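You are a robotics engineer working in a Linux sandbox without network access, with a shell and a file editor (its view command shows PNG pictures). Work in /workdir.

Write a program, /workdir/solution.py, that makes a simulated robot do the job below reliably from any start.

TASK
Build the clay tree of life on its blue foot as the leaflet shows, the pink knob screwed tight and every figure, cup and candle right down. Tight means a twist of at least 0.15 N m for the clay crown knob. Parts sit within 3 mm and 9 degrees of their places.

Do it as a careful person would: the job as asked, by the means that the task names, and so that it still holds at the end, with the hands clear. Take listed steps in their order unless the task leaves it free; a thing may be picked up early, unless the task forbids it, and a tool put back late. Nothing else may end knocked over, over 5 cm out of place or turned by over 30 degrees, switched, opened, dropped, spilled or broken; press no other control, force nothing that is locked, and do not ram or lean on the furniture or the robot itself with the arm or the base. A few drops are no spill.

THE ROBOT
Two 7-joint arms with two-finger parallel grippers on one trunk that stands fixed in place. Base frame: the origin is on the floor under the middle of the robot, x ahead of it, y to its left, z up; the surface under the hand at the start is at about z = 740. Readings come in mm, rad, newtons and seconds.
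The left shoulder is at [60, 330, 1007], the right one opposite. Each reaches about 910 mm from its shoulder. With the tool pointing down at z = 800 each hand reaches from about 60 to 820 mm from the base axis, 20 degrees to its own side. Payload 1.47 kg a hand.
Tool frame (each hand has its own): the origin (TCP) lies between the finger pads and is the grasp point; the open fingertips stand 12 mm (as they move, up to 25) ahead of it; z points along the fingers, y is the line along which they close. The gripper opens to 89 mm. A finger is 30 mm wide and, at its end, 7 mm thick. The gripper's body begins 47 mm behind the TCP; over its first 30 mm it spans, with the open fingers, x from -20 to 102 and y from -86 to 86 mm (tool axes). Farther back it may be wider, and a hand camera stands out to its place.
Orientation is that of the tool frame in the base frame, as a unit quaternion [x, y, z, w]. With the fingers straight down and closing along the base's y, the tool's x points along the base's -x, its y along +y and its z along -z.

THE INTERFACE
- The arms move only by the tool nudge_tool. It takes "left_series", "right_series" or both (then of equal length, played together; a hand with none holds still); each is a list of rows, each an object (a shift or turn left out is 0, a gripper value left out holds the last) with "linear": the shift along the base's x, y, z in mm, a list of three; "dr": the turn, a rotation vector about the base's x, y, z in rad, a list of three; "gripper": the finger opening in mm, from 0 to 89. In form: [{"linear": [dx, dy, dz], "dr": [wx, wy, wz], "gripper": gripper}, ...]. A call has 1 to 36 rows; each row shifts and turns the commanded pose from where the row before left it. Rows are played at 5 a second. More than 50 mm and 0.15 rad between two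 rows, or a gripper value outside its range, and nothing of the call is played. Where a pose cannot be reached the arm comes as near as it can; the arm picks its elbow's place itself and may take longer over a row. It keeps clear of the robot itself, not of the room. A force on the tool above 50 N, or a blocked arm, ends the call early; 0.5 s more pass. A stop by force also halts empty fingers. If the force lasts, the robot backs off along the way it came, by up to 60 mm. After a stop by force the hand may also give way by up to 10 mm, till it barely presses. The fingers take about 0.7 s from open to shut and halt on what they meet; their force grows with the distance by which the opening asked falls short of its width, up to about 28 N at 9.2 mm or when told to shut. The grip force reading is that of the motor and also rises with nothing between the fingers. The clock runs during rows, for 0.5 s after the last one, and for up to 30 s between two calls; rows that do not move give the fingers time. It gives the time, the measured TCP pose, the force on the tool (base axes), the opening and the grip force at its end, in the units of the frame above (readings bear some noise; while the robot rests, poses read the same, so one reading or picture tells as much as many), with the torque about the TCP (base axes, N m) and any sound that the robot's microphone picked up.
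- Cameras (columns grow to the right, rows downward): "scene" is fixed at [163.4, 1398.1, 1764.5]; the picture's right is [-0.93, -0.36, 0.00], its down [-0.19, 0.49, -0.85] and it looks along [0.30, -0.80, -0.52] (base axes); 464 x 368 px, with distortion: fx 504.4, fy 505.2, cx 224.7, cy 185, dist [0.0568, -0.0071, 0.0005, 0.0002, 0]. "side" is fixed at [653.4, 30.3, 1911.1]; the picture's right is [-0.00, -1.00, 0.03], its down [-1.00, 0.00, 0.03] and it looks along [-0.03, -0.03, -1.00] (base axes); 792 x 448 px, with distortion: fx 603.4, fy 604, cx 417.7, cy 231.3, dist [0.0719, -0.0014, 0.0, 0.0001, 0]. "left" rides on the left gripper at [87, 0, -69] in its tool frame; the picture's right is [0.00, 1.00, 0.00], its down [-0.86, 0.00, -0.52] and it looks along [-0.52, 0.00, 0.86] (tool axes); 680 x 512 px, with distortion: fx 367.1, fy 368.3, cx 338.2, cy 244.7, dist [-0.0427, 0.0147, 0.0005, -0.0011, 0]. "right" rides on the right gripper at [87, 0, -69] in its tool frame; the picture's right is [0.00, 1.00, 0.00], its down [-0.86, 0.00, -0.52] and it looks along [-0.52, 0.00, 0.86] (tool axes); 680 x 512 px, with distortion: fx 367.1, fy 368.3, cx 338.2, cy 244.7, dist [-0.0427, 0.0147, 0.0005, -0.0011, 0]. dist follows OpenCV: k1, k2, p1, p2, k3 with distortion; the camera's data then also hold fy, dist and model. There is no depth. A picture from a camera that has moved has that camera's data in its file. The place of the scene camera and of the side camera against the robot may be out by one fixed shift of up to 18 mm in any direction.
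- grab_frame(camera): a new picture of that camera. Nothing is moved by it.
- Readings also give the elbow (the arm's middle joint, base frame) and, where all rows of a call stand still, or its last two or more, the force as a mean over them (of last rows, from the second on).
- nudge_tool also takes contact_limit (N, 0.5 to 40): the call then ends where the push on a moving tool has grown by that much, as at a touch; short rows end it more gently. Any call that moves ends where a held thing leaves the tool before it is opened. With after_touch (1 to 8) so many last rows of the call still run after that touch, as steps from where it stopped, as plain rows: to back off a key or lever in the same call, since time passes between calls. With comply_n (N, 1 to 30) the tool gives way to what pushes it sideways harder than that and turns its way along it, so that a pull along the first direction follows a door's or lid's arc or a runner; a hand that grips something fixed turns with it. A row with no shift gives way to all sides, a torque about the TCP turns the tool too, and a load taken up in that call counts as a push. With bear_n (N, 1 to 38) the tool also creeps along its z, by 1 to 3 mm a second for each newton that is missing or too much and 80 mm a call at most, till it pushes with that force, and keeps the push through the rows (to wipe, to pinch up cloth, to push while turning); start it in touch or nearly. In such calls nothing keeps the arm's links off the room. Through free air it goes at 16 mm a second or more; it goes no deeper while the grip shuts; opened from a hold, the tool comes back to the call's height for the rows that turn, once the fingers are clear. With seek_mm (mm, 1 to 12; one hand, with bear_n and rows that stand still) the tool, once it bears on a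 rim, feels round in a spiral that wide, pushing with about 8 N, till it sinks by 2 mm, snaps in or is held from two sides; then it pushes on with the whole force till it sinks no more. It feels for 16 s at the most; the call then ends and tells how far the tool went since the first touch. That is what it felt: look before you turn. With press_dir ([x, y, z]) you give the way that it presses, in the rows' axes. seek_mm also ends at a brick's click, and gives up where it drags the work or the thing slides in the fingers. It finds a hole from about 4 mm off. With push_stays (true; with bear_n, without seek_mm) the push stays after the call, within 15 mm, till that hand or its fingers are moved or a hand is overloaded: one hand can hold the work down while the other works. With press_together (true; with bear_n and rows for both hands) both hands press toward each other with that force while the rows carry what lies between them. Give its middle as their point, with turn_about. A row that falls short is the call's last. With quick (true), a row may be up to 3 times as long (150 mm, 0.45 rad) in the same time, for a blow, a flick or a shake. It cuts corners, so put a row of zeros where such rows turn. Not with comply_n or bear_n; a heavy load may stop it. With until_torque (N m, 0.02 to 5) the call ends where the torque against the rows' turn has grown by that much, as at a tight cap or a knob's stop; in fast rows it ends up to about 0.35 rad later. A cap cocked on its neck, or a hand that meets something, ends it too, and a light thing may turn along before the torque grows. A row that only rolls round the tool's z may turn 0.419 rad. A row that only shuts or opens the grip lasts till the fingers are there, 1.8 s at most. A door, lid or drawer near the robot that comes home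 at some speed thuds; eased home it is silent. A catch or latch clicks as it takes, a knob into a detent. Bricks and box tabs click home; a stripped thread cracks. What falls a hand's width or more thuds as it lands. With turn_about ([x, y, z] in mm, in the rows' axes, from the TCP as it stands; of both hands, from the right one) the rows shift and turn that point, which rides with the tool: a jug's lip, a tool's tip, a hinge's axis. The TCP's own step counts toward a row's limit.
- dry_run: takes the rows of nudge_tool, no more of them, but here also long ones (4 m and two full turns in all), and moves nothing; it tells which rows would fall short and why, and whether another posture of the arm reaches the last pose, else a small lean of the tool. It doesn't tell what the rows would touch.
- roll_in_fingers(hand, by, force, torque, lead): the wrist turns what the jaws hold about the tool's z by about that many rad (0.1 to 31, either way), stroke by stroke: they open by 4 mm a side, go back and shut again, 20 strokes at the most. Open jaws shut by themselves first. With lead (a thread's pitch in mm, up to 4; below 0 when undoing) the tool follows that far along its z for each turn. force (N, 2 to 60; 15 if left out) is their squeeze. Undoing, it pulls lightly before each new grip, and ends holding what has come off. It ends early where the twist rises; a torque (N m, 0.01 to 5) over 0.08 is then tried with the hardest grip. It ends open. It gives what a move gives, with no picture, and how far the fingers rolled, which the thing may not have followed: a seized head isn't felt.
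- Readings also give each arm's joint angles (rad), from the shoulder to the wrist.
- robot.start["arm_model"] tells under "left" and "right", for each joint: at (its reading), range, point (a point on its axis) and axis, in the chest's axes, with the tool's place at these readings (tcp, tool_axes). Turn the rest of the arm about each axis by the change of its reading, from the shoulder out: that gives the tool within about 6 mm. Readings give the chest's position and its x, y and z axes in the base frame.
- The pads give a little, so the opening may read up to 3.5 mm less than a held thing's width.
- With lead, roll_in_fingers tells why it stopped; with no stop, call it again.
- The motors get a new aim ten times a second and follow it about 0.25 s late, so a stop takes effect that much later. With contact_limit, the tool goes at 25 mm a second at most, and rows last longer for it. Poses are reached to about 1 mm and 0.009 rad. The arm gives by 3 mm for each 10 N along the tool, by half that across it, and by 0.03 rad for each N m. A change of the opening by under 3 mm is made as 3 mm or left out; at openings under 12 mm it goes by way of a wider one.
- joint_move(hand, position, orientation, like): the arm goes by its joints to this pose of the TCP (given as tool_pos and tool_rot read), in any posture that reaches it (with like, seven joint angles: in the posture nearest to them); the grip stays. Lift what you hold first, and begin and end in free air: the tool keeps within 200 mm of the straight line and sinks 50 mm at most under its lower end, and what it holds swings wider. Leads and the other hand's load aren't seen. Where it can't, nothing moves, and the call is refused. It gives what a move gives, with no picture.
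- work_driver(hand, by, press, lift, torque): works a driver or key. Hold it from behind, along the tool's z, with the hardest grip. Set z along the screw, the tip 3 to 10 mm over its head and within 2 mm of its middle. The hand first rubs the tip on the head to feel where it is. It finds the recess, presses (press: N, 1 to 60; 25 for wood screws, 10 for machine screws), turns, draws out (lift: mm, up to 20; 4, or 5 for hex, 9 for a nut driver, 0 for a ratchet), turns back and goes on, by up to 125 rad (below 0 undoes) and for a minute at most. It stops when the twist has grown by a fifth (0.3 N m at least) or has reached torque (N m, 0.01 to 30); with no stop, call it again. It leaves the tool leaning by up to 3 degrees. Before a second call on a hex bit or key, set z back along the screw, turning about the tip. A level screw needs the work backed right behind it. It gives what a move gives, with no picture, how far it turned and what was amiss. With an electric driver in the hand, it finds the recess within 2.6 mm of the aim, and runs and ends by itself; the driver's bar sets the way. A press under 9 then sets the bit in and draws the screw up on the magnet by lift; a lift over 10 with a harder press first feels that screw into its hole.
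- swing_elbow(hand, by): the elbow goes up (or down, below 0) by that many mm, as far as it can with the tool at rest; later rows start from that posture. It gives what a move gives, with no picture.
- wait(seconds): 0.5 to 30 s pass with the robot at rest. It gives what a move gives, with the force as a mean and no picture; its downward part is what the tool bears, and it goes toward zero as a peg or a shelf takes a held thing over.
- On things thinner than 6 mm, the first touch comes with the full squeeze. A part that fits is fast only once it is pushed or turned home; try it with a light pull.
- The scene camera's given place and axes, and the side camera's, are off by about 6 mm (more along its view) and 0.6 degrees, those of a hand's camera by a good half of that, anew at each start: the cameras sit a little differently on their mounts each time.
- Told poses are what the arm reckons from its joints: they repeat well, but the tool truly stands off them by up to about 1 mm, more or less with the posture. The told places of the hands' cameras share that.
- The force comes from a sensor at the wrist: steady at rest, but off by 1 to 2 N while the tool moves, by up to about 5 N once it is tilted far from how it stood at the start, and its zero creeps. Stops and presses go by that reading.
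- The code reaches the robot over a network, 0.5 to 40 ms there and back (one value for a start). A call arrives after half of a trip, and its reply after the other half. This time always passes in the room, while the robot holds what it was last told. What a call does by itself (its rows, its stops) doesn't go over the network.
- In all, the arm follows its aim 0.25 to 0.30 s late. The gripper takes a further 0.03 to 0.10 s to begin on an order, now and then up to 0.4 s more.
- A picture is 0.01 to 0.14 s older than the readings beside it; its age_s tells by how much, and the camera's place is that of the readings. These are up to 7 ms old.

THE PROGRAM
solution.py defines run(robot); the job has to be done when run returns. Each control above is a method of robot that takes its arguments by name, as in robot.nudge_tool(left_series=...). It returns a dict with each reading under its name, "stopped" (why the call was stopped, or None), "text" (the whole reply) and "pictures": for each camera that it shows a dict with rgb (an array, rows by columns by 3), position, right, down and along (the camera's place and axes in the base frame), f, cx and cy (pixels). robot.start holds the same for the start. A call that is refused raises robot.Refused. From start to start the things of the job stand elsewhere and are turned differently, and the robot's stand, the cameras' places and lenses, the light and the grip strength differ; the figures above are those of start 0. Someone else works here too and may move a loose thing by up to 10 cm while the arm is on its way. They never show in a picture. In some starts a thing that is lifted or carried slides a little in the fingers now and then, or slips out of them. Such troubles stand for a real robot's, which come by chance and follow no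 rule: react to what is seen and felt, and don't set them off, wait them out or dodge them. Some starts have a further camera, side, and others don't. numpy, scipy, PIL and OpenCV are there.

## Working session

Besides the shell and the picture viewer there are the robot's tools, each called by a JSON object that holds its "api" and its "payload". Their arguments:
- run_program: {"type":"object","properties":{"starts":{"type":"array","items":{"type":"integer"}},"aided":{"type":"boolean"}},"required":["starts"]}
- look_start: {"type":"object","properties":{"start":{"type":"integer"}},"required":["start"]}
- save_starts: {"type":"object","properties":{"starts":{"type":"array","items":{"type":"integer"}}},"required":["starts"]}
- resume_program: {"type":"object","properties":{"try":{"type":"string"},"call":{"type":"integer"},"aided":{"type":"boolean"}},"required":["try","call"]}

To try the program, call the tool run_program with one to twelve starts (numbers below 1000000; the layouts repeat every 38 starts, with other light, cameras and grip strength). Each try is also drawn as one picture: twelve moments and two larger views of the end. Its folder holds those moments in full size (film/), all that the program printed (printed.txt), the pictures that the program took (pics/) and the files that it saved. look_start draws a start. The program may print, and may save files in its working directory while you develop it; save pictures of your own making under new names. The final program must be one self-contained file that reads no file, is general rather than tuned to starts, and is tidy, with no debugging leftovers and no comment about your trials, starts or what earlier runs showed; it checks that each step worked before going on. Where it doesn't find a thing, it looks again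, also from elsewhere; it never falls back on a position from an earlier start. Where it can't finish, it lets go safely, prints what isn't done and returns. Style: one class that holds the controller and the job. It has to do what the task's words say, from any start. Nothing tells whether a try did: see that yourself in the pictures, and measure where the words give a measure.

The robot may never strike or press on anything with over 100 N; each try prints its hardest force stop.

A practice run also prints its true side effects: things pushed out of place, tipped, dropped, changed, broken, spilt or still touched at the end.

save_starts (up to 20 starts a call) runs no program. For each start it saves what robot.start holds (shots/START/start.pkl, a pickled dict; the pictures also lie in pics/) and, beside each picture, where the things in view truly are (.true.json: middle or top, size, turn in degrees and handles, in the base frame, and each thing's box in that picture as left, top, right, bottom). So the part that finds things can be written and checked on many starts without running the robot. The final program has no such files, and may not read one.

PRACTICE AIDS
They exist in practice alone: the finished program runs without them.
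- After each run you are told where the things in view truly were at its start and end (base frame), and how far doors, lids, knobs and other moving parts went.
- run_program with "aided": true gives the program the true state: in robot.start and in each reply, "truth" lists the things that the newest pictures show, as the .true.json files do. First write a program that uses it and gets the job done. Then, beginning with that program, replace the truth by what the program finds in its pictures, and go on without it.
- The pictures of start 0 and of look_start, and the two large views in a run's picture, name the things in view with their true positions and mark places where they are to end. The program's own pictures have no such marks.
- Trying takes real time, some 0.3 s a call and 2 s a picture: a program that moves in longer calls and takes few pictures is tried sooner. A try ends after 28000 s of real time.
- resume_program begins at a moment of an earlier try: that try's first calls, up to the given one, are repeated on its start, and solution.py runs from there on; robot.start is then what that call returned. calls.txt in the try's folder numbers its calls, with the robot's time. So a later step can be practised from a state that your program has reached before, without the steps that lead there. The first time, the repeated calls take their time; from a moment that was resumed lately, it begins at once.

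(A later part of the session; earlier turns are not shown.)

```bash
cd /workdir; cat src/f_arm.py src/g_grips.py
```

```text
# ---------------------------------------------------------------- the arms

DOWN = pose(axes=np.diag([1.0, -1.0, -1.0]))
LENS = np.array([87.0, 0, -69])


def eye_pose(point, azimuth, tilt, span):
    """The tool's pose at which its camera looks at the point from this far."""
    return pose(point) @ turn(Z, azimuth) @ turn(Y, -tilt) @ DOWN @ pose(span * unit((0.52, 0, -0.855)) - LENS)


def arm_model(start, hand):
    chest = pose(start["chest position"], np.transpose(start["chest axes"]))
    model = start["arm_model"][hand]
    axes = Rotation.from_matrix(np.transpose(model["tool_axes"])).as_matrix()
    low, high = np.transpose(model["range"])
    return Record(at=np.array(model["at"]), low=low + 0.08, high=high - 0.08, points=apply(chest, model["point"]),
                  axes=np.array([unit(chest[:3, :3] @ axis) for axis in model["axis"]]),
                  tool=chest @ pose(model["tcp"], axes), shoulder=apply(chest, model["point"][0]))


def forward(arm, angles):
    """The tool's pose and each joint's point and axis at these joint angles."""
    axes, offset = np.eye(3), np.zeros(3)
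    points, pivots = np.empty((2, 7, 3))
    for k, change in enumerate(angles - arm.at):
        points[k], pivots[k] = axes @ arm.points[k] + offset, axes @ arm.axes[k]
        axes = axes @ spin(arm.axes[k] * change)
        offset = points[k] - axes @ arm.points[k]
    return pose(offset, axes) @ arm.tool, points, pivots


def solve(arm, goal, angles):
    """Joint angles near the given ones, with the elbow up, that bring the tool to the goal; or None."""
    angles = np.clip(angles, arm.low, arm.high)
    for attempt in range(30):
        tool, points, pivots = forward(arm, angles)
        error = np.r_[(goal[:3, 3] - tool[:3, 3]) / 300, cv2.Rodrigues(goal[:3, :3] @ tool[:3, :3].T)[0].ravel()]
        if error @ error < 4e-6:
            return angles
        slopes = np.r_[np.cross(pivots, tool[:3, 3] - points).T / 300, pivots.T]
        drift = np.array([0, 0, -0.2 * angles[2] * (attempt < 8), 0, 0, 0, 0])
        step = drift + slopes.T @ np.linalg.solve(slopes @ slopes.T + 2e-3 * np.eye(6), error - slopes @ drift)
        angles = np.clip(angles + step * min(1, 0.5 / np.abs(step).max()), arm.low, arm.high)
    return None


def posture(arm, goal):
    """Joint angles for the goal in the arm's plain posture, or None."""
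    wrist = apply(goal, (0, 0, -247)) - arm.shoulder
    if np.linalg.norm(wrist) > 722:
        return None
    stretch = np.clip(np.linalg.norm(wrist) / 720, 0.4, 0.95)
    angles = np.array([np.radians(heading(wrist)) * np.sign(arm.axes[0, 2]), 2.2 * stretch - 1.4, 0,
                       3.5 - 2.6 * stretch, 0, 1.0, 0])
    tool = forward(arm, angles)[0]
    twist = heading(goal[:3, :3].T @ aligning(tool[:3, 2], goal[:3, 2])[:3, :3] @ tool[:3, 0])
    angles[6] = -np.radians(twist) * np.sign(arm.axes[6] @ arm.tool[:3, 2])
    return solve(arm, goal, angles)


# ---------------------------------------------------------------- room to move

def hull(solids):
    """The solids' face planes side by side, for quick gaps."""
    most = max(len(piece.offsets) for piece in solids)
    planes = np.array([np.resize(np.column_stack([piece.normals, piece.offsets]), (most, 4)) for piece in solids])
    corners = np.concatenate([piece.points for piece in solids])
    return Record(planes=np.float32(planes), outermost=corners[ConvexHull(corners).vertices], solids=solids,
                  middle=(corners.min(0) + corners.max(0)) / 2, half=np.ptp(corners, axis=0) / 2)


def gaps(shape, points):
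    """At least how far each point lies outside the shape."""
    heights = shape.planes[..., :3].reshape(-1, 3) @ np.float32(points).T + shape.planes[..., 3].reshape(-1, 1)
    return heights.reshape(*shape.planes.shape[:2], -1).max(1).min(0)


@functools.cache
def gripper(width):
    tip, half = finger_reach(width), width / 2
    finger = [rounded(16, tip - 41.3, tip, 3.9, half, half + 6.9),
              box((-8.2, 8.2), (half + 6.9, half + 13.8), (tip - 50, tip - 9.4)),
              box((-15, 15), (half + 3, half + 19), (tip - 39,)) + box((-15, 15), (14, 45), (-85,))
              + box((-7, 7), (half + 39,), (tip - 58, tip - 68))]
    trunk = [box((-22, 29), (-52, 52), (-45,)) + box((-38, 38), (-52, 52), (-150,)),
             slab([(30, -130), (30, -117), (82, -87), (87, -96)], -6, 6),
             slab([(73, -78), (87, -99), (112, -85), (98, -63)], -14, 14),
             box((-58, -25), (-17, 17), (-119, -80)), box((-10, 10), (-54, 54), (-174, -154)),
             lathe([(38, -150), (38, -297)], 8)]
    return hull([solid("dark", points, turn(Z, side)) for points in finger for side in (0, 180)]
                + [solid("white", points) for points in trunk])


@functools.cache
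def gripper_skin(width):
    return np.concatenate([skin(gripper(width).solids[:4], 2.5), skin(gripper(width).solids[4:], 7)])


@functools.cache
def envelope(name):
    """A slightly coarse hull of a part, for carrying it past other things."""
    sort = KINDS[name]
    normals = spread_directions(40)
    piece = Record(normals=normals, offsets=-(sort.corners @ normals.T).max(0),
                   points=sort.corners[ConvexHull(sort.corners).vertices])
    return hull([piece])


def cloud(points, floor=-np.inf):
    """Points to keep clear of, sorted into small cubes, over a level floor."""
    points = np.concatenate([*points, np.full((1, 3), 1e4)])
    points = points[points[:, 2] > floor + 1]
    cube = np.unique(np.floor(points / 14).astype(int) @ (1, 1000, 1000000), return_inverse=True)[1]
    counts, points = np.bincount(cube), points[np.argsort(cube)]
    starts = np.cumsum(counts) - counts
    low, high = np.minimum.reduceat(points, starts), np.maximum.reduceat(points, starts)
    return Record(points=points, starts=starts, counts=counts, centres=(low + high) / 2,
                  radii=np.linalg.norm(high - low, axis=1) / 2, floor=floor)


def cropped(obstacles, middle, radius):
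    near = np.linalg.norm(obstacles.centres - middle, axis=1) < radius
    return Record(**{**vars(obstacles), **{name: getattr(obstacles, name)[near]
                                           for name in ("starts", "counts", "centres", "radii")}})


def floor_gap(height):
    """What a height over the table is worth as a gap: the table is known better than the things on it."""
    return np.minimum(4 * height - 5, height + 5)


def clearance(shape, place, obstacles, enough):
    """The gap between a posed shape and the obstacles, up to enough."""
    back = inverse(place)
    gap = min(enough, floor_gap((shape.outermost @ place[2, :3]).min() + place[2, 3] - obstacles.floor))
    centres = apply(back, obstacles.centres)
    near = np.flatnonzero((np.abs(centres - shape.middle) < shape.half + gap + 12).all(1))
    if len(near):
        rough = gaps(shape, centres[near])
        gap = min(gap, (rough + obstacles.radii[near]).min())
        near = near[rough - obstacles.radii[near] < gap]
    if len(near):
        counts = obstacles.counts[near]
        members = np.repeat(obstacles.starts[near] - np.cumsum(counts) + counts, counts) + np.arange(counts.sum())
        gap = min(gap, gaps(shape, apply(back, obstacles.points[members])).min())
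    return gap


def limb_points(arm, angles):
    """Points along the forearm and wrist, each within 52 mm of the arm's skin."""
    tool, joints, _ = forward(arm, angles)
    return np.concatenate([np.linspace(joints[3], joints[5], 10), np.linspace(joints[5], apply(tool, (0, 0, -247)), 3)])


def limb_clearance(arm, angles, obstacles):
    limb = limb_points(arm, angles)
    points = obstacles.centres[obstacles.centres[:, 2] > limb[:, 2].min() - 110]
    return min(cdist(points, limb).min() - 10, limb[:, 2].min() - obstacles.floor) - 52


# ---------------------------------------------------------------- paths

def length(a, b):
    """The size of a move in mm, with a turn counted by the row's limits."""
    return max(distance(a, b), 330 * np.linalg.norm(rotation_between(a, b)))


def between(start, end):
    count = int(np.ceil(length(start, end) / 20 - 1e-3))
    return [start] + [blend(start, end, k / count) for k in range(1, count + 1)]


def swung(arm, first, last, start, end):
    """A straight move that rolls the hand the way round that its wrist can go."""
    lean = aligning(start[:3, 2], end[:3, 2])
    roll = heading((lean @ start)[:3, :3].T @ end[:3, 0])
    unrolled = solve(arm, end @ turn(Z, -roll), first)
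    if unrolled is None:
        unrolled = first
    needed = np.degrees(last[6] - unrolled[6]) * np.sign(arm.axes[6] @ arm.tool[:3, 2])
    roll = needed + wrap(roll - needed)
    upright = end @ turn(Z, -roll)
    count = int(np.ceil(max(distance(start, end), 5.8 * (abs(roll) + angle(start[:3, 2], end[:3, 2]))) / 20 - 1e-3))
    return [start] + [blend(start, upright, k / count) @ turn(Z, roll * k / count) for k in range(1, count + 1)]


def eased(path, stride):
    """Poses along the path, one for each row, that start and end slowly."""
    along = np.cumsum([0] + [length(a, b) + 1e-6 for a, b in zip(path, path[1:])])
    pace = [1.0]
    while sum(pace) * stride < along[-1] * 1.02 or len(pace) < min(3, along[-1] / 6):
        count = len(pace) + 1
        pace = [min(1, 0.4 * (k + 1), 0.4 * (count - k)) for k in range(count)]
    places = np.interp(np.cumsum(pace) / sum(pace) * along[-1], along, np.arange(len(path)))
    return [blend(path[int(min(place, len(path) - 2))], path[int(min(place, len(path) - 2)) + 1],
                  place - int(min(place, len(path) - 2))) for place in places]


# ---------------------------------------------------------------- grips

def pinch(a, b, doubt, degrees=None):
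    """Two points for the pads, how much less this grip is to be trusted, and the heading that it closes along."""
    way = unit(np.subtract(b, a)) if degrees is None else turn(Z, degrees)[:3, 0]
    return Record(points=np.array([a, b], float), doubt=doubt, way=way, width=round(np.subtract(b, a) @ way))


def across(height, width, doubt, x=0.0, degrees=0):
    return pinch(*apply(turn(Z, degrees), [(x, -width / 2, height), (x, width / 2, height)]), doubt)


PINCHES = {
    "marigold": [across(14, 33.4, 0, degrees=15), across(14, 34.6, 0.2), across(10, 32, 0.8, degrees=15)],
    "cup": [across(16.5, 24.8, 0), across(6.2, 35.6, 1.5)],
    "bird": [across(16.7, 21, 0),
             *(pinch((-19.6, 3.1 * side, 27.5), (20.6, 0, 29.2), 1.8, -14 * side) for side in (-1, 1))],
    "sun": [across(33, 11, 0), *(pinch((-28.4, y, 33), (28.4, y, 33), 0.5) for y in (-2.5, 2.5))],
    "long candle": [across(58, 13.7, 0), across(45, 13.7, 0.3)],
    "short candle": [across(39, 13.7, 0), across(30, 13.7, 0.3)],
    "short bead": [across(11, 42, 0)],
    "tall bead": [across(22, 42, 0)],
    "knob": [across(26, 21.6, 0), across(9, 35.2, 0.3)],
    "wide bough": [across(12, 17.5, 0, 45), across(12, 17.5, 1, 62), across(12, 44.6, 0.5)],
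    "narrow bough": [across(12, 44.6, 0), across(12, 17.6, 0.3, 42)],
}
# The directions, in a part's own axes, that may point up when it is laid aside.
RESTS = {"marigold": [(0.845, 0.226, 0.485), (0.961, 0.257, 0.105), (0.94, 0.25, -0.22)],
         "cup": [(0.755, 0, 0.656), (0.946, 0, -0.326)],
         "bird": [(0.22, 0.96, 0.17), (0.22, -0.96, 0.17)], "sun": [(0, 1, -0.06), (0, -1, -0.06)]}
# Where on the pad the part is touched: how far from the fingertip, and how far from the pad's middle line.
OVERLAPS = [(4.5, 0), (7, 0), (10, 0), (15, 0), (15, -8), (15, 8),
            *((margin + 1.5, side * (15 - margin)) for margin in range(3, 12) for side in (-1, 1))]
HOVER = 45


def site_of(sort, places, rise, obstacles, any_way=False, axial=False):
    """Where a part is taken or set down: the poses with their turns about its own axis, and the room round them.

    Turns that change the part's look count only with any_way, and at a penalty."""
    turns = [degrees for degrees in range(0, 360, 15) if any_way or degrees % (sort.period or 15) == 0]
    return Record(kind=sort, rise=rise, obstacles=obstacles, axial=axial,
                  nearby=cropped(obstacles, places[0][:3, 3], 290),
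                  places=np.array([place @ turn(Z, degrees) for place in places for degrees in turns]),
                  penalties=np.tile([2.5 * (degrees % (sort.period or 15) > 0) for degrees in turns], len(places)))


def only_first(site):
    return Record(**{**vars(site), "places": site.places[:1], "penalties": site.penalties[:1]})


@functools.cache
def grips(name):
    """The ways to hold a part: each with the tool's pose in the part's frame, the width and a cost."""
    sort, found = KINDS[name], []
    body = cloud([sort.skin])
    for each in PINCHES[name]:
        middle, x = each.points.mean(0), unit(np.cross(each.way, Z))
        line = pose(middle, np.column_stack([x, each.way, np.cross(x, each.way)]))
        flips = (0, 180) if sort.period == 360 or abs(middle[0]) > 0.1 else (0,)
        for flip, tilt, (depth, aside) in itertools.product(flips, range(-150, 151, 10), OVERLAPS):
            tip = line @ turn(Z, flip) @ turn(Y, -tilt) @ DOWN @ shift(-aside, 0, depth)
            tool, touch = tip @ shift(z=-finger_reach(each.width)), apply(inverse(tip), each.points)
            hold = min(-touch[:, 2].max() - 1.5, 15 - np.abs(touch[:, 0]).max(), 8)
            if hold > 2.4 and clearance(gripper(each.width + 3), tool, body, 2) > 1.1:
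                found.append(Record(tool=tool, width=each.width, axial=tilt == aside == 0,
                                    cost=each.doubt + (8 - hold) ** 2 / 10 + (abs(aside) + abs(depth - 10)) / 40))
    return found


def squeeze(points, reach):
    """Where flat pads meet these points, given from the fingertips: the two spots, and how steep the part is there."""
    inside = [points[(np.abs(points[:, 0]) < 15 + more) & (points[:, 2] < more - 1)] for more in (0, 3)]
    if len(inside[0]) < 8 or inside[0][:, 2].min() < -reach:
        return None
    spots_, slope = [], 0
    for side in (-1, 1):
        most, beyond = ((side * each[:, 1]).max() for each in inside)
        spots_.append(inside[0][side * inside[0][:, 1] > most - 0.5].mean(0))
        slope = max(slope, (beyond - most) / 3)
    return np.array(spots_), slope


def makeshift_grips(sort, place):
    """Further ways to hold a part just as it lies, found from its shape."""
    body, found = cloud([sort.skin]), []
    points, middle = apply(place, sort.skin), apply(place, sort.centre)
    for azimuth, tilt in itertools.product(range(0, 360, 12), (-30, -15, 0, 15, 30, 50)):
        frame = turn(Z, azimuth) @ turn(Y, -tilt) @ DOWN
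        corner = 16 * abs(frame[2, 0]) + max(points[:, 2].min() + 2, points[:, 2].max() - 24)
        for aside in np.arange(-sort.size - 10, sort.size + 10, 4):
            tip = shift(*middle[:2], corner) @ turn(Z, azimuth) @ shift(aside) @ turn(Y, -tilt) @ DOWN
            touch = squeeze(apply(inverse(tip), points), 60)
            if touch is None:
                continue
            (a, b), slope = touch
            width, askew = round(b[1] - a[1]), angle(b - a, Y)
            tool = inverse(place) @ tip @ shift(0, (a[1] + b[1]) / 2, -finger_reach(min(width, 89)))
            lever = abs(apply(inverse(tip), middle)[0] - (a[0] + b[0]) / 2)
            if 5 < width < 75 and askew < 18 and slope < 0.3 and clearance(gripper(width + 3), tool, body, 2) > 1:
                found.append(Record(tool=tool, width=width, axial=False,
                                    cost=2 + askew / 6 + 4 * slope + lever / 20 + np.abs([a[0], b[0]]).max() / 15))
    return found


def tightness(gap):
    return (10 - np.minimum(gap, 10)) ** 2 / 35


def strain(arm, tools):
    """A quick cost of tool poses by their lean and reach; infinite for those that are out of the question."""
    tips, forth, front = tools[..., :3, 3], tools[..., :3, 2], tools[..., :3, 0]
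    lean = np.degrees(np.arccos(np.clip(-forth[..., 2], -1, 1)))
    wrist = tips - 247 * forth - arm.shoulder
    reach = np.linalg.norm(wrist, axis=-1)
    outward = wrist[..., :2] / np.linalg.norm(wrist[..., :2], axis=-1, keepdims=True)
    inward = -((front[..., :2] * np.abs(forth[..., 2:]) + forth[..., :2] * front[..., 2:]) * outward).sum(-1)
    crossed = -np.sign(arm.shoulder[1]) * (tips[..., 1] - 100 * forth[..., 1])
    cost = ((lean / 50) ** 2 + (np.maximum(reach - 640, 0) / 50) ** 2 + (np.maximum(crossed - 120, 0) / 100) ** 2
            + 3 * np.maximum(inward - 0.6, 0) + 2 * np.maximum(-(forth[..., :2] * outward).sum(-1), 0))
    return np.where((lean < 88) & (reach < 712) & (crossed < 290), cost, np.inf)


def way_in(tool):
    """The direction from which open fingers come to this pose: from above, in the plane of the pads."""
    return unit(Z - tool[:3, 1] * tool[2, 1])


def sweep(shape, tool, way, span, obstacles):
    """The least gap of a shape that is shifted from this pose along a line."""
    gap = 10
    for step in (0, 6, *np.linspace(14, span, int(span / 12))):
        gap = min(gap, clearance(shape, pose(step * way) @ tool, obstacles, 10))
        if gap < 1:
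            break
    return gap


def access(arm, site, grip, column, penalty):
    """How the grip can be used on the part at one of the site's places, or None."""
    tool = site.places[column] @ grip.tool
    gap = sweep(gripper(grip.width), tool, Z, site.rise, site.nearby)
    if gap < 1:
        return None
    way, body = way_in(tool), apply(inverse(grip.tool), site.kind.skin)
    sizes = (grip.width, max(grip.width, round(2 * np.abs(body[:, 1]).max())))
    uses = [(0, 0)]
    for opening in {min(89, size + slack) for size in sizes for slack in (7, 12)}:
        room = min(gap, sweep(gripper(opening), tool, way, HOVER, site.nearby))
        if room > uses[-1][0]:
            own = min(gaps(gripper(opening), body - step * way @ tool[:3, :3]).min() for step in range(0, HOVER, 7))
            uses = sorted(uses + [(min(room, own + 4) if own > 1.2 else 0, -opening)])
    gap, opening = uses[-1]
    if gap < 1:
        return None
    for stop in (tool, shift(z=max(site.rise, HOVER)) @ tool):
        angles = posture(arm, stop)
        if angles is None or abs(angles[6]) > 2.75 or limb_clearance(arm, angles, site.obstacles) < 12:
            return None
    return Record(cost=tightness(gap) + strain(arm, tool) + penalty, opening=-opening, gap=gap,
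                  place=site.places[column], tool=tool, grip=grip)


def chooser(arm, site, options, shunned=()):
    """For each grip a lower bound of its cost at the site, and a function for its best use there.

    Tool poses near the shunned ones cost more."""
    if not options:
        return Record(bounds=np.zeros(0), doubts=np.zeros(0))
    tools = site.places[None] @ np.array([grip.tool for grip in options])[:, None]
    penalties = np.zeros(tools.shape[:2]) + site.penalties
    for tool in shunned:
        penalties += 2 * ((np.linalg.norm(tools[..., :3, 3] - tool[:3, 3], axis=-1) < 20)
                          & ((tools[..., :3, :3] * tool[:3, :3]).sum((-1, -2)) > 2.87))
    bounds = strain(arm, tools) + penalties
    widths = np.array([grip.width for grip in options])
    for width in set(widths):
        rows = tools[widths == width]
        lowest = (rows[..., 2, :3] @ gripper(width).outermost.T).min(-1) + rows[..., 2, 3]
        gap = floor_gap(lowest - site.obstacles.floor)
        bounds[widths == width] += np.where(gap < 1, np.inf, tightness(gap))
    if site.axial:
        bounds[[not grip.axial for grip in options]] = np.inf

    @functools.cache
    def best(row):
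        found = None
        for column in np.argsort(bounds[row]):
            if not bounds[row, column] < (found.cost - 0.2 if found else np.inf):
                break
            use = access(arm, site, options[row], column, penalties[row, column])
            if use and (not found or use.cost < found.cost):
                found = use
        return found

    return Record(bounds=bounds.min(1), best=best, doubts=np.array([grip.cost for grip in options]))


def transfer(source, target, limit):
    """The cheapest grip, under the limit, that both choosers can use."""
    found = None
    own = source.doubts
    bounds = own + source.bounds + target.bounds
    for row in np.argsort(bounds):
        if not bounds[row] < limit:
            break
        pick = source.best(row)
        place = pick and own[row] + pick.cost + target.bounds[row] < limit and target.best(row)
        if place and own[row] + pick.cost + place.cost < limit:
            found = Record(pick=pick, place=place, cost=own[row] + pick.cost + place.cost)
            limit = found.cost - 0.3
    return found


def cheapest(sources, targets, limit):
    """The cheapest transfer under the limit; a later hand has to be clearly better than the first."""
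    best = None
    for hand in sources:
        found = transfer(sources[hand], targets[hand], best.cost - 0.8 if best else limit)
        if found:
            best = Record(**vars(found), hand=hand, rest=None)
    return best


def rests(thing, spot, height):
    """The poses in which a part may be laid aside at this spot."""
    sort = thing.kind
    attitudes_ = [turn(Z, yaw) @ aligning(up, Z) for up in RESTS.get(sort.name, [Z])
                  for yaw in range(0, 360 if sort.name in RESTS else sort.period or 1, 30)]
    return [resting(sort, attitude, np.r_[spot, 0], Z, height + 2 * (sort.name == "bird")) for attitude in attitudes_]


# ---------------------------------------------------------------- the leaflet

ROD_TOP = 162.0
PITCH = 1.2
SCREW_TRAVEL = 6.0
TWIST = 0.26
TIGHTENING = "tightening of the knob"


def seat(name, carrier, place, entry=PEG):
    """Where a part sits on the part that carries it, and how far it slides down to get there."""
    return Record(kind=KINDS[name], carrier=carrier, place=place, entry=entry)


def on_rod(name, height):
    return seat(name, "foot", shift(z=height), ROD_TOP - height)


ENDS = {"left": turn(Z, 0), "right": turn(Z, 180)}
SEATS = {
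    **{f"{row} {end} marigold": seat("marigold", "foot", shift(x, y, 36))
       for row, y in (("far", -39), ("near", 39)) for end, x in (("left", 39), ("right", -39))},
    "short bead": on_rod("short bead", 36),
    "wide bough": on_rod("wide bough", 58),
    **{f"{end} bird": seat("bird", "wide bough", way @ shift(95, 0, 38) @ turn(Z, 180)) for end, way in ENDS.items()},
    "tall bead": on_rod("tall bead", 82),
    "narrow bough": on_rod("narrow bough", 126),
    "knob": on_rod("knob", 150),
    **{f"upper {end} cup": seat("cup", "narrow bough", way @ shift(57, 0, 48)) for end, way in ENDS.items()},
    **{f"lower {end} cup": seat("cup", "wide bough", way @ shift(145, 0, 50)) for end, way in ENDS.items()},
    "sun": seat("sun", "foot", shift(z=183.5)),
    **{f"{tier} {end} candle": seat(f"{size} candle", f"{tier} {end} cup", shift(z=9.5), 13.5)
       for tier, size in (("upper", "short"), ("lower", "long")) for end in ENDS},
}
```

```bash
cd /workdir; sed -n 1,430p src/h_job.py
```

```text
# ---------------------------------------------------------------- the robot at work

class Trouble(Exception):
    """A step that did not work and may be tried again."""


def other(hand):
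    return HANDS[1 - HANDS.index(hand)]


def among(thing, things):
    return any(thing is each for each in things)


class TreeBuilder:
    """Drives both arms and builds the tree."""

    def __init__(self, robot):
        self.robot = robot
        self.now = robot.start
        self.arms = {hand: arm_model(robot.start, hand) for hand in HANDS}
        self.aims = {hand: Record(pose=self.tool(hand), count=1) for hand in HANDS}
        self.mounts = {hand: np.eye(4) for hand in HANDS}
        self.gains = {}
        self.table = Record(height=740.0, corners=None, backdrop=None)
        self.things = []
        self.tree = {}
        self.held = {}
        self.shunned = {hand: [] for hand in HANDS}
        self.tight = False
        self.foot_lost = False
        self.doubted = np.eye(4)
        self.last_seen = np.array([500.0, 0, 0])

    # -- readings

    def ask(self, name, **arguments):
        try:
            return getattr(self.robot, name)(**arguments)
        except self.robot.Refused as refusal:
            raise Trouble(f"{name} was refused: {refusal}") from refusal

    def call(self, name, **arguments):
        self.now = self.ask(name, **arguments)
        return self.now["stopped"]

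    def tool(self, hand):
        return pose(self.now[f"{hand}_tool_pos"], Rotation.from_quat(self.now[f"{hand}_tool_rot"]).as_matrix())

    def angles(self, hand):
        return np.array(self.now[f"{hand}_joint angles"])

    def width(self, hand):
        return float(np.clip(self.now[f"{hand}_width"], 0, 89))

    def force(self, hand):
        return np.array(self.now[f"{hand}_wrist_force"])

    def side(self, hand):
        return np.sign(self.arms[hand].shoulder[1])

    # -- moving

    def rows(self, hand, poses):
        return [{"linear": (b[:3, 3] - a[:3, 3]).tolist(), "dr": rotation_between(a, b).tolist()}
                for a, b in zip([self.aims[hand].pose, *poses], poses)]

    def play(self, hand, poses, **options):
        """Moves the hand through the poses, one row each, and keeps track of the commanded pose."""
        aim, rows = self.aims[hand], self.rows(hand, poses)
        for first in range(0, len(rows), 36):
            if self.call("nudge_tool", **{f"{hand}_series": rows[first:first + 36]}, **options):
                break
        if self.now["stopped"] or "bear_n" in options or length(poses[-1], self.tool(hand)) > 12:
            self.reset_aim(hand)
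        else:
            aim.count = min(aim.count + 1, 6)
            aim.pose = blend(poses[-1], self.tool(hand), 1 / aim.count * (np.linalg.norm(self.force(hand)) < 2))
        return self.now["stopped"]

    def reset_aim(self, hand):
        self.aims[hand] = Record(pose=self.tool(hand), count=1)

    def glide(self, hand, goal, stride=45.0, **options):
        if self.play(hand, eased([self.aims[hand].pose, goal], stride), **options):
            raise Trouble(f"the {hand} hand was stopped: {self.now['stopped']}")

    def jaws(self, hand, opening):
        if abs(opening - self.width(hand)) > 1.5:
            self.call("nudge_tool", **{f"{hand}_series": [{"gripper": float(opening)}]})

    def obstacles(self, hand=None, without=(), coming=()):
        """All things at rest, the points of those that are yet to come, and for a hand also the other arm."""
        left_out = [*without, *(hold.thing for hold in self.held.values())]
        points = [apply(thing.pose, thing.kind.skin) for thing in self.things if not among(thing, left_out)]
        points += [self.table.backdrop, *coming]
        if hand:
            far = other(hand)
            limb = limb_points(self.arms[far], self.angles(far))[:, None] + 52 * spread_directions(24)
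            points += [apply(self.tool(far), gripper_skin(round(self.width(far)))), limb.reshape(-1, 3)]
            if far in self.held:
                points.append(apply(self.tool(far) @ self.held[far].part, self.held[far].thing.kind.skin))
        return cloud(points, self.table.height)

    def room(self, hand, tool, obstacles, enough):
        """The gap round the hand and its load at this pose."""
        gap = clearance(gripper(round(self.width(hand))), tool, obstacles, enough)
        if hand in self.held:
            hold = self.held[hand]
            gap = min(gap, clearance(envelope(hold.thing.kind.name), tool @ hold.part, obstacles, enough))
        return gap

    def way_out(self, hand, tool, obstacles):
        """The pose in free air that the roomiest straight shift from this one leads to."""
        least, best = min(self.room(hand, tool, obstacles, 22) - 0.5, 2), (np.inf, tool)
        for way in (Z, -tool[:3, 2], *spread_directions(90)[:30]):
            cost = 0.3 * (1 - way[2])
            for step in range(0, 220, 8):
                gap = self.room(hand, pose(step * way) @ tool, obstacles, 22)
                cost += tightness(gap) + 0.04
                if gap < least or cost > best[0]:
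                    break
                if gap > 21:
                    best = (cost, pose(step * way) @ tool)
                    break
        return best[1]

    def routes(self, hand, goal):
        """Ways to the goal that keep clear of everything, the lowest first, as stretches with their strides."""
        arm, obstacles, start = self.arms[hand], self.obstacles(hand), self.aims[hand].pose
        final = posture(arm, goal)

        def free(tool):
            needed = (margin + 0.2 * length(tool, end) for margin, end in zip(margins, ends))
            return self.room(hand, tool, obstacles, 22) >= min(20, *needed)

        for hemmed_in in (False, True) if final is not None else ():
            ends = [self.way_out(hand, end, obstacles) if hemmed_in else end for end in (start, goal)]
            margins = [self.room(hand, end, obstacles, 22) - 2 for end in ends]
            top = max(end[2, 3] for end in ends)
            for rise, pull in [(None, 0), *itertools.product((0, 35, 70, 110, 160, 220, 290), (0, 110))]:
                above = [end if rise is None else
                         shift(*pull * unit((arm.shoulder - end[:3, 3])[:2]), top + rise - end[2, 3]) @ end
                         for end in ends]
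                stretches = [between(start, ends[0]), between(ends[0], above[0]),
                             swung(arm, self.angles(hand), final, *above),
                             between(above[1], ends[1]), between(ends[1], goal)]
                if all(map(free, sum(stretches[1:4], []))) and self.follows(hand, sum(stretches, []), obstacles):
                    yield [each for each in zip(stretches, (12, 47, 47, 47, 12)) if len(each[0]) > 1]

    def follows(self, hand, tools, obstacles):
        arm, angles = self.arms[hand], self.angles(hand)
        for tool in tools:
            angles = solve(arm, tool, angles)
            if angles is None or limb_clearance(arm, angles, obstacles) < 10:
                return False
        return True

    def in_reach(self, hand, tools):
        tools = tools[::-1][::len(tools) // 36 + 1][::-1]
        return "short" not in self.ask("dry_run", **{f"{hand}_series": self.rows(hand, tools)})["text"]

    def travel(self, hand, goal, may_unwind=True):
        for route in itertools.islice(self.routes(hand, goal), 4):
            if not route or self.in_reach(hand, [tool for stretch, _ in route for tool in stretch[1:]]):
                break
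        else:
            if not may_unwind:
                raise Trouble(f"no free way for the {hand} hand")
            self.unwind(hand)
            return self.travel(hand, goal, False)
        tools = [tool for stretch, stride in route for tool in eased(stretch, stride)]
        if tools and (self.play(hand, tools) or length(self.tool(hand), goal) > 12):
            raise Trouble(f"the {hand} hand fell short: {self.now['stopped']}")

    def parking(self, hand):
        return shift(330, 520 * self.side(hand), self.table.height + 300) @ DOWN

    def park(self, hand):
        if length(self.tool(hand), self.parking(hand)) > 10:
            self.travel(hand, self.parking(hand))
        if self.twisted(hand):
            self.unwind(hand)

    def twisted(self, hand):
        plain = posture(self.arms[hand], self.tool(hand))
        return plain is None or np.abs(plain - self.angles(hand))[:3].max() > 0.8

    def unwind(self, hand):
        """Rises into free air and goes by the joints to the parking place, in the arm's plain posture."""
        arm, goal = self.arms[hand], self.parking(hand)
        if length(self.tool(hand), goal) > 10:
            start = self.way_out(hand, self.aims[hand].pose, self.obstacles(hand))
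            rise = max(self.table.height + 340 - start[2, 3], 0)
            self.glide(hand, start, 12)
            self.glide(hand, shift(z=min(rise, 90)) @ start, 20)
            self.glide(hand, shift(*0.4 * rise * unit((arm.shoulder - start[:3, 3])[:2]), rise) @ start)
        self.call("joint_move", hand=hand, position=goal[:3, 3].tolist(), like=posture(arm, goal).tolist(),
                  orientation=Rotation.from_matrix(goal[:3, :3]).as_quat().tolist())
        self.reset_aim(hand)

    # -- looking

    def look(self, hand):
        picture = self.ask("grab_frame", camera=hand)["pictures"][hand]
        if hand not in self.gains:
            self.gains[hand] = wood_gain(np.float32(picture["rgb"]))
        bodies = finger_bodies(self.tool(hand), self.width(hand))
        return make_view(picture, camera_pose(picture) @ self.mounts[hand], self.gains[hand], bodies)

    def look_at(self, hand, points, span, earlier=(), blockers=()):
        """A view of the points from a free place, and from a side that the earlier views don't have."""
        arm, obstacles, middle = self.arms[hand], self.obstacles(hand), np.mean(points, 0)
        tools = np.array([eye_pose(middle, azimuth, tilt, span * far) for azimuth in range(0, 360, 20)
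                          for tilt in (-20, 0, 20, 40, 60, 80) for far in (1, 1.35)])
        lenses = tools[:, :3, :3] @ LENS + tools[:, :3, 3]
        spans = np.linalg.norm(lenses - middle, axis=1)
        costs = 0.5 * strain(arm, tools) + 2 * spans / span + [length(tool, self.tool(hand)) / 700 for tool in tools]
        for view in earlier:
            costs += 5 * np.maximum((lenses - middle) @ unit(view.pose[:3, 3] - middle) / spans, 0.3) ** 2

        def usable(index):
            angles = posture(arm, tools[index])
            return (angles is not None and abs(angles[6]) < 2.7 and in_sight(lenses[index], points, blockers)
                    and clearance(gripper(89), tools[index], obstacles, 25) > 24
                    and limb_clearance(arm, angles, obstacles) > 30)

        for index in itertools.islice(filter(usable, np.argsort(costs)[:np.isfinite(costs).sum()]), 0, 12, 5):
            with contextlib.suppress(Trouble):
                self.travel(hand, tools[index])
                self.jaws(hand, 89)
                return [self.look(hand)]
        return []

    def remount(self, hand, views, things, reaches):
        change, rise = calibrate(views, things, reaches)
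        self.mounts[hand] = self.mounts[hand] @ change
        for view in views:
            view.pose = view.pose @ change
            view.hidden = silhouette(view, view.fingers, 3)
        return rise

    def scan(self, hand):
        """Views of this hand's half of the table, with its camera's colours and mount set right."""
        views, back = [], turn(Z, 180) @ DOWN
        self.glide(other(hand), shift(380, -480 * self.side(hand), 1060) @ back)
        for x, y in ((340, 480), (590, 480), (590, 270), (590, 60), (340, 60), (340, 270)):
            self.glide(hand, shift(x, y * self.side(hand), 1050) @ back)
            views.append(self.look(hand))
        self.jaws(hand, 35)
        views.append(self.look(hand))
        self.jaws(hand, 89)
        gain = np.median([wood_gain(view.rgb) for view in views], 0)
        self.gains[hand] = self.gains[hand] * gain
        for view in views:
            develop(view, view.rgb * gain)
        self.remount(hand, views[-2:], [], (22, 14, 8, 4, 3, 2, 2))
        for view in views[:-2]:
            view.pose = view.pose @ self.mounts[hand]
            view.hidden = silhouette(view, view.fingers, 3)
        return views

    def survey(self):
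        """Looks over the table with both hands and finds all things."""
        views = {hand: self.scan(hand) for hand in HANDS}
        every = views["left"] + views["right"]
        self.table.corners = table_outline(every, self.table.height)
        self.table.backdrop = backdrop(self.table)
        marks = detect(every, self.table, {"foot": 1, "rack": 2, "wide bough": 1, "narrow bough": 1})
        self.table.height += np.mean([self.remount(hand, views[hand], marks, (4, 3, 2, 2)) for hand in HANDS])
        self.things = detect(every, self.table, self.missing())
        for hand in HANDS:
            self.park(hand)

    def missing(self):
        counts = {name: sort.count - sum(thing.kind is sort for thing in self.things) for name, sort in KINDS.items()}
        return {name: count for name, count in counts.items() if count > 0}

    def loose(self, sort=None):
        busy = [*self.tree.values(), *(hold.thing for hold in self.held.values())]
        return [thing for thing in self.things if sort in (None, thing.kind) and not among(thing, busy)]

    def forget(self, thing):
        self.last_seen = centre_of(thing)
        self.things = [each for each in self.things if each is not thing]

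    def bodies(self, without=(), near=None):
        """The solids of the things at rest, or only of those near a point."""
        left_out = [*without, *(hold.thing for hold in self.held.values())]
        return bodies_of(thing for thing in self.things if not among(thing, left_out) and
                         (near is None or np.linalg.norm(centre_of(thing) - near) < thing.kind.size + 150))

    def ready(self, hand):
        """Gets the other arm out of the way, and this one out of a twisted posture."""
        self.park(other(hand))
        if self.twisted(hand):
            self.park(hand)

    def look_round(self, point, span, hand=None, blockers=()):
        """Views of a point from two sides, by the hand on its side unless another is named."""
        hand = hand or HANDS[int(point[1] < 0)]
        self.ready(hand)
        views = self.look_at(hand, [point], span, blockers=blockers)
        return views + self.look_at(hand, [point], span, views, blockers)

    def parts_missing(self):
        return bool(self.missing().keys() - {"rack", "leaflet"})

    def search(self, near):
        """Looks for missing parts: first round this point, then all over the table."""
        low, high = self.table.corners.min(0), self.table.corners.max(0)
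        grid = itertools.product(low[0] + np.array([130, 380]), np.linspace(low[1] + 160, high[1] - 160, 5))
        for spot in [near[:2], *sorted(grid, key=lambda spot: np.linalg.norm(spot - near[:2]))]:
            if not self.parts_missing():
                return
            views = self.look_round(np.r_[spot, self.table.height], 320)
            self.things += detect(views, self.table, self.missing(), self.things)

    def search_seat(self, key):
        """Looks whether a missing part has got into this seat, or part of the way."""
        sort, place = SEATS[key].kind, self.seat_pose(key)
        views = self.look_round(apply(place, sort.centre), 220 + sort.size)
        places = [shift(z=height) @ place @ turn(Z, yaw) for height in np.arange(0, SEATS[key].entry + 2, 4)
                  for yaw in range(0, sort.period or 1, 10)]
        if views:
            best = places[agreement(sort, places, views)[0].argmax()]
            found = fit(sort, best, views, (2, 2, 3, 5, 5, 10), self.bodies(), (9, 6, 4, 3, 2))
            if found.edges > 0.5 and found.colour > 0.2 and not any(overlap(found, each) for each in self.things):
                self.things.append(found)

    def find_foot(self):
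        """Finds the foot again, with all that it carries."""
        foot = self.tree["foot"]
        views = self.look_round(centre_of(foot), 380)
        for found in detect(views, self.table, {"foot": 1}):
            yaw = heading(found.pose[:3, 0]) - heading(foot.pose[:3, 0])
            self.relocate("foot", found.pose @ turn(Z, wrap(yaw, 90) - yaw))
            self.foot_lost = False

    def examine(self, hand, thing):
        """Measures a loose part from close by, and checks that its neighbours are still where they were."""
        middle, known = centre_of(thing), len(self.things)
        span = 170 + 0.8 * thing.kind.size
        views = self.look_round(middle + 5 * Z, span, hand, self.bodies([thing])) or self.look_round(middle, span)
        if not views:
            raise Trouble(f"no view of the {thing.kind.name}")
        for each in self.loose():
            near = np.linalg.norm(centre_of(each) - middle) < 130 + each.kind.size
            if near and each is not thing and each.kind.name in PINCHES \
                    and absent(each, views, self.bodies([each], centre_of(each))):
                self.forget(each)
        found = remeasure(thing, views, self.table, [each for each in self.things if each is not thing])
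        if found:
            thing.pose = found.pose
        else:
            self.forget(thing)
        if self.missing():
            self.things += detect(views, self.table, self.missing(), self.things)
        if not found:
            raise Trouble(f"the {thing.kind.name} is no longer where it was")
        if len(self.things) < known:
            raise Trouble(f"something near the {thing.kind.name} has been moved")

    # -- planning

    def seat_pose(self, key):
        carrier = SEATS[key].carrier
        return (self.tree[carrier].pose if carrier in self.tree else self.seat_pose(carrier)) @ SEATS[key].place

    def in_place(self, thing, key, degrees=4.5):
        """Whether the part is right down in this seat and faces the right way."""
        place = self.seat_pose(key)
        slack = SCREW_TRAVEL * (key == "knob" and not self.tight)
        offset = thing.pose[:3, 3] - place[:3, 3]
        return (thing.kind is SEATS[key].kind and np.linalg.norm(offset[:2]) < 3 and -4 < offset[2] < 2.5 + slack
                and difference(thing.kind, place, thing.pose) < degrees)

    def lift_of(self, thing):
        """How far a part has to rise to be free: from a hole, or from the rod."""
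        x, y, z = apply(inverse(self.tree["foot"].pose), thing.pose[:3, 3])
        return max(30, (ROD_TOP + 12 - z) * (np.hypot(x, y) < 8))

    def seat_site(self, key, thing, obstacles):
        """A figure that lies on its side may first be stood in its socket facing any way."""
        any_way = thing.kind.name in ("bird", "sun") and thing.pose[2, 2] < 0.9
        return site_of(thing.kind, [self.seat_pose(key)], SEATS[key].entry + 12, obstacles, any_way, key == "knob")

    def choosers(self, site, options):
        hands = sorted(HANDS, key=lambda hand: -distance(self.tool(hand), self.parking(hand)))
        return {hand: chooser(self.arms[hand], site, options, self.shunned[hand]) for hand in hands}

    def free_spots(self, obstacles):
        """A few bare places on the table, handy for both arms and away from where the boughs go."""
        foot = self.tree["foot"].pose
        taken = cKDTree(np.concatenate([obstacles.points, apply(foot, np.outer(np.arange(-170, 171, 20), X))])[:, :2])
        grid = level_grid(self.table.corners.min(0) + 70, self.table.corners.max(0) - 70)[::4, ::4].reshape(-1, 2)
        merit = np.minimum(taken.query(grid)[0], 75) - 0.12 * np.linalg.norm(grid - (470, foot[1, 3] / 2), axis=1)
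        found = []
        for spot in grid[np.argsort(-merit)]:
            if len(found) < 3 and all(np.linalg.norm(spot - each) > 90 for each in found):
                found.append(spot)
        return found

    def plan(self, thing, key, limit=12.0, detours=True):
        """The best move of a part toward its seat: straight there, or to a place from where it is easier."""
        sort, earlier = thing.kind, list(SEATS)[:list(SEATS).index(key)]
        coming = [apply(self.seat_pose(each), SEATS[each].kind.skin) for each in earlier if each not in self.tree]
        now, then = self.obstacles(without=[thing]), self.obstacles(without=[thing], coming=coming)
        usual, rise = grips(sort.name), self.lift_of(thing)
        target = self.choosers(self.seat_site(key, thing, then), usual)
        best = cheapest(self.choosers(site_of(sort, [thing.pose], rise, then), usual), target, limit)
        if clearance(envelope(sort.name), thing.pose, cloud(coming), 6) < 6:
            best = None
        if not detours or best and best.cost < 6:
            return best
        start, extra = site_of(sort, [thing.pose], rise, now), makeshift_grips(sort, thing.pose)
        sources = self.choosers(start, usual), self.choosers(only_first(start), extra)
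        limit = best.cost - 1.5 if best else 2 * limit
        for rest in (rest for spot in self.free_spots(then) for rest in rests(thing, spot, self.table.height)):
            site = site_of(sort, [rest], 30, then)
            middle = self.choosers(site, usual)
            second = cheapest(middle, target, limit)
            for source, stop in zip(sources, (middle, self.choosers(site, extra))) if second else ():
                first = cheapest(source, stop, 2 * (limit - second.cost))
                if first:
                    best, limit = Record(**{**vars(first), "rest": rest}), second.cost + first.cost / 2 - 0.3
        return best
```

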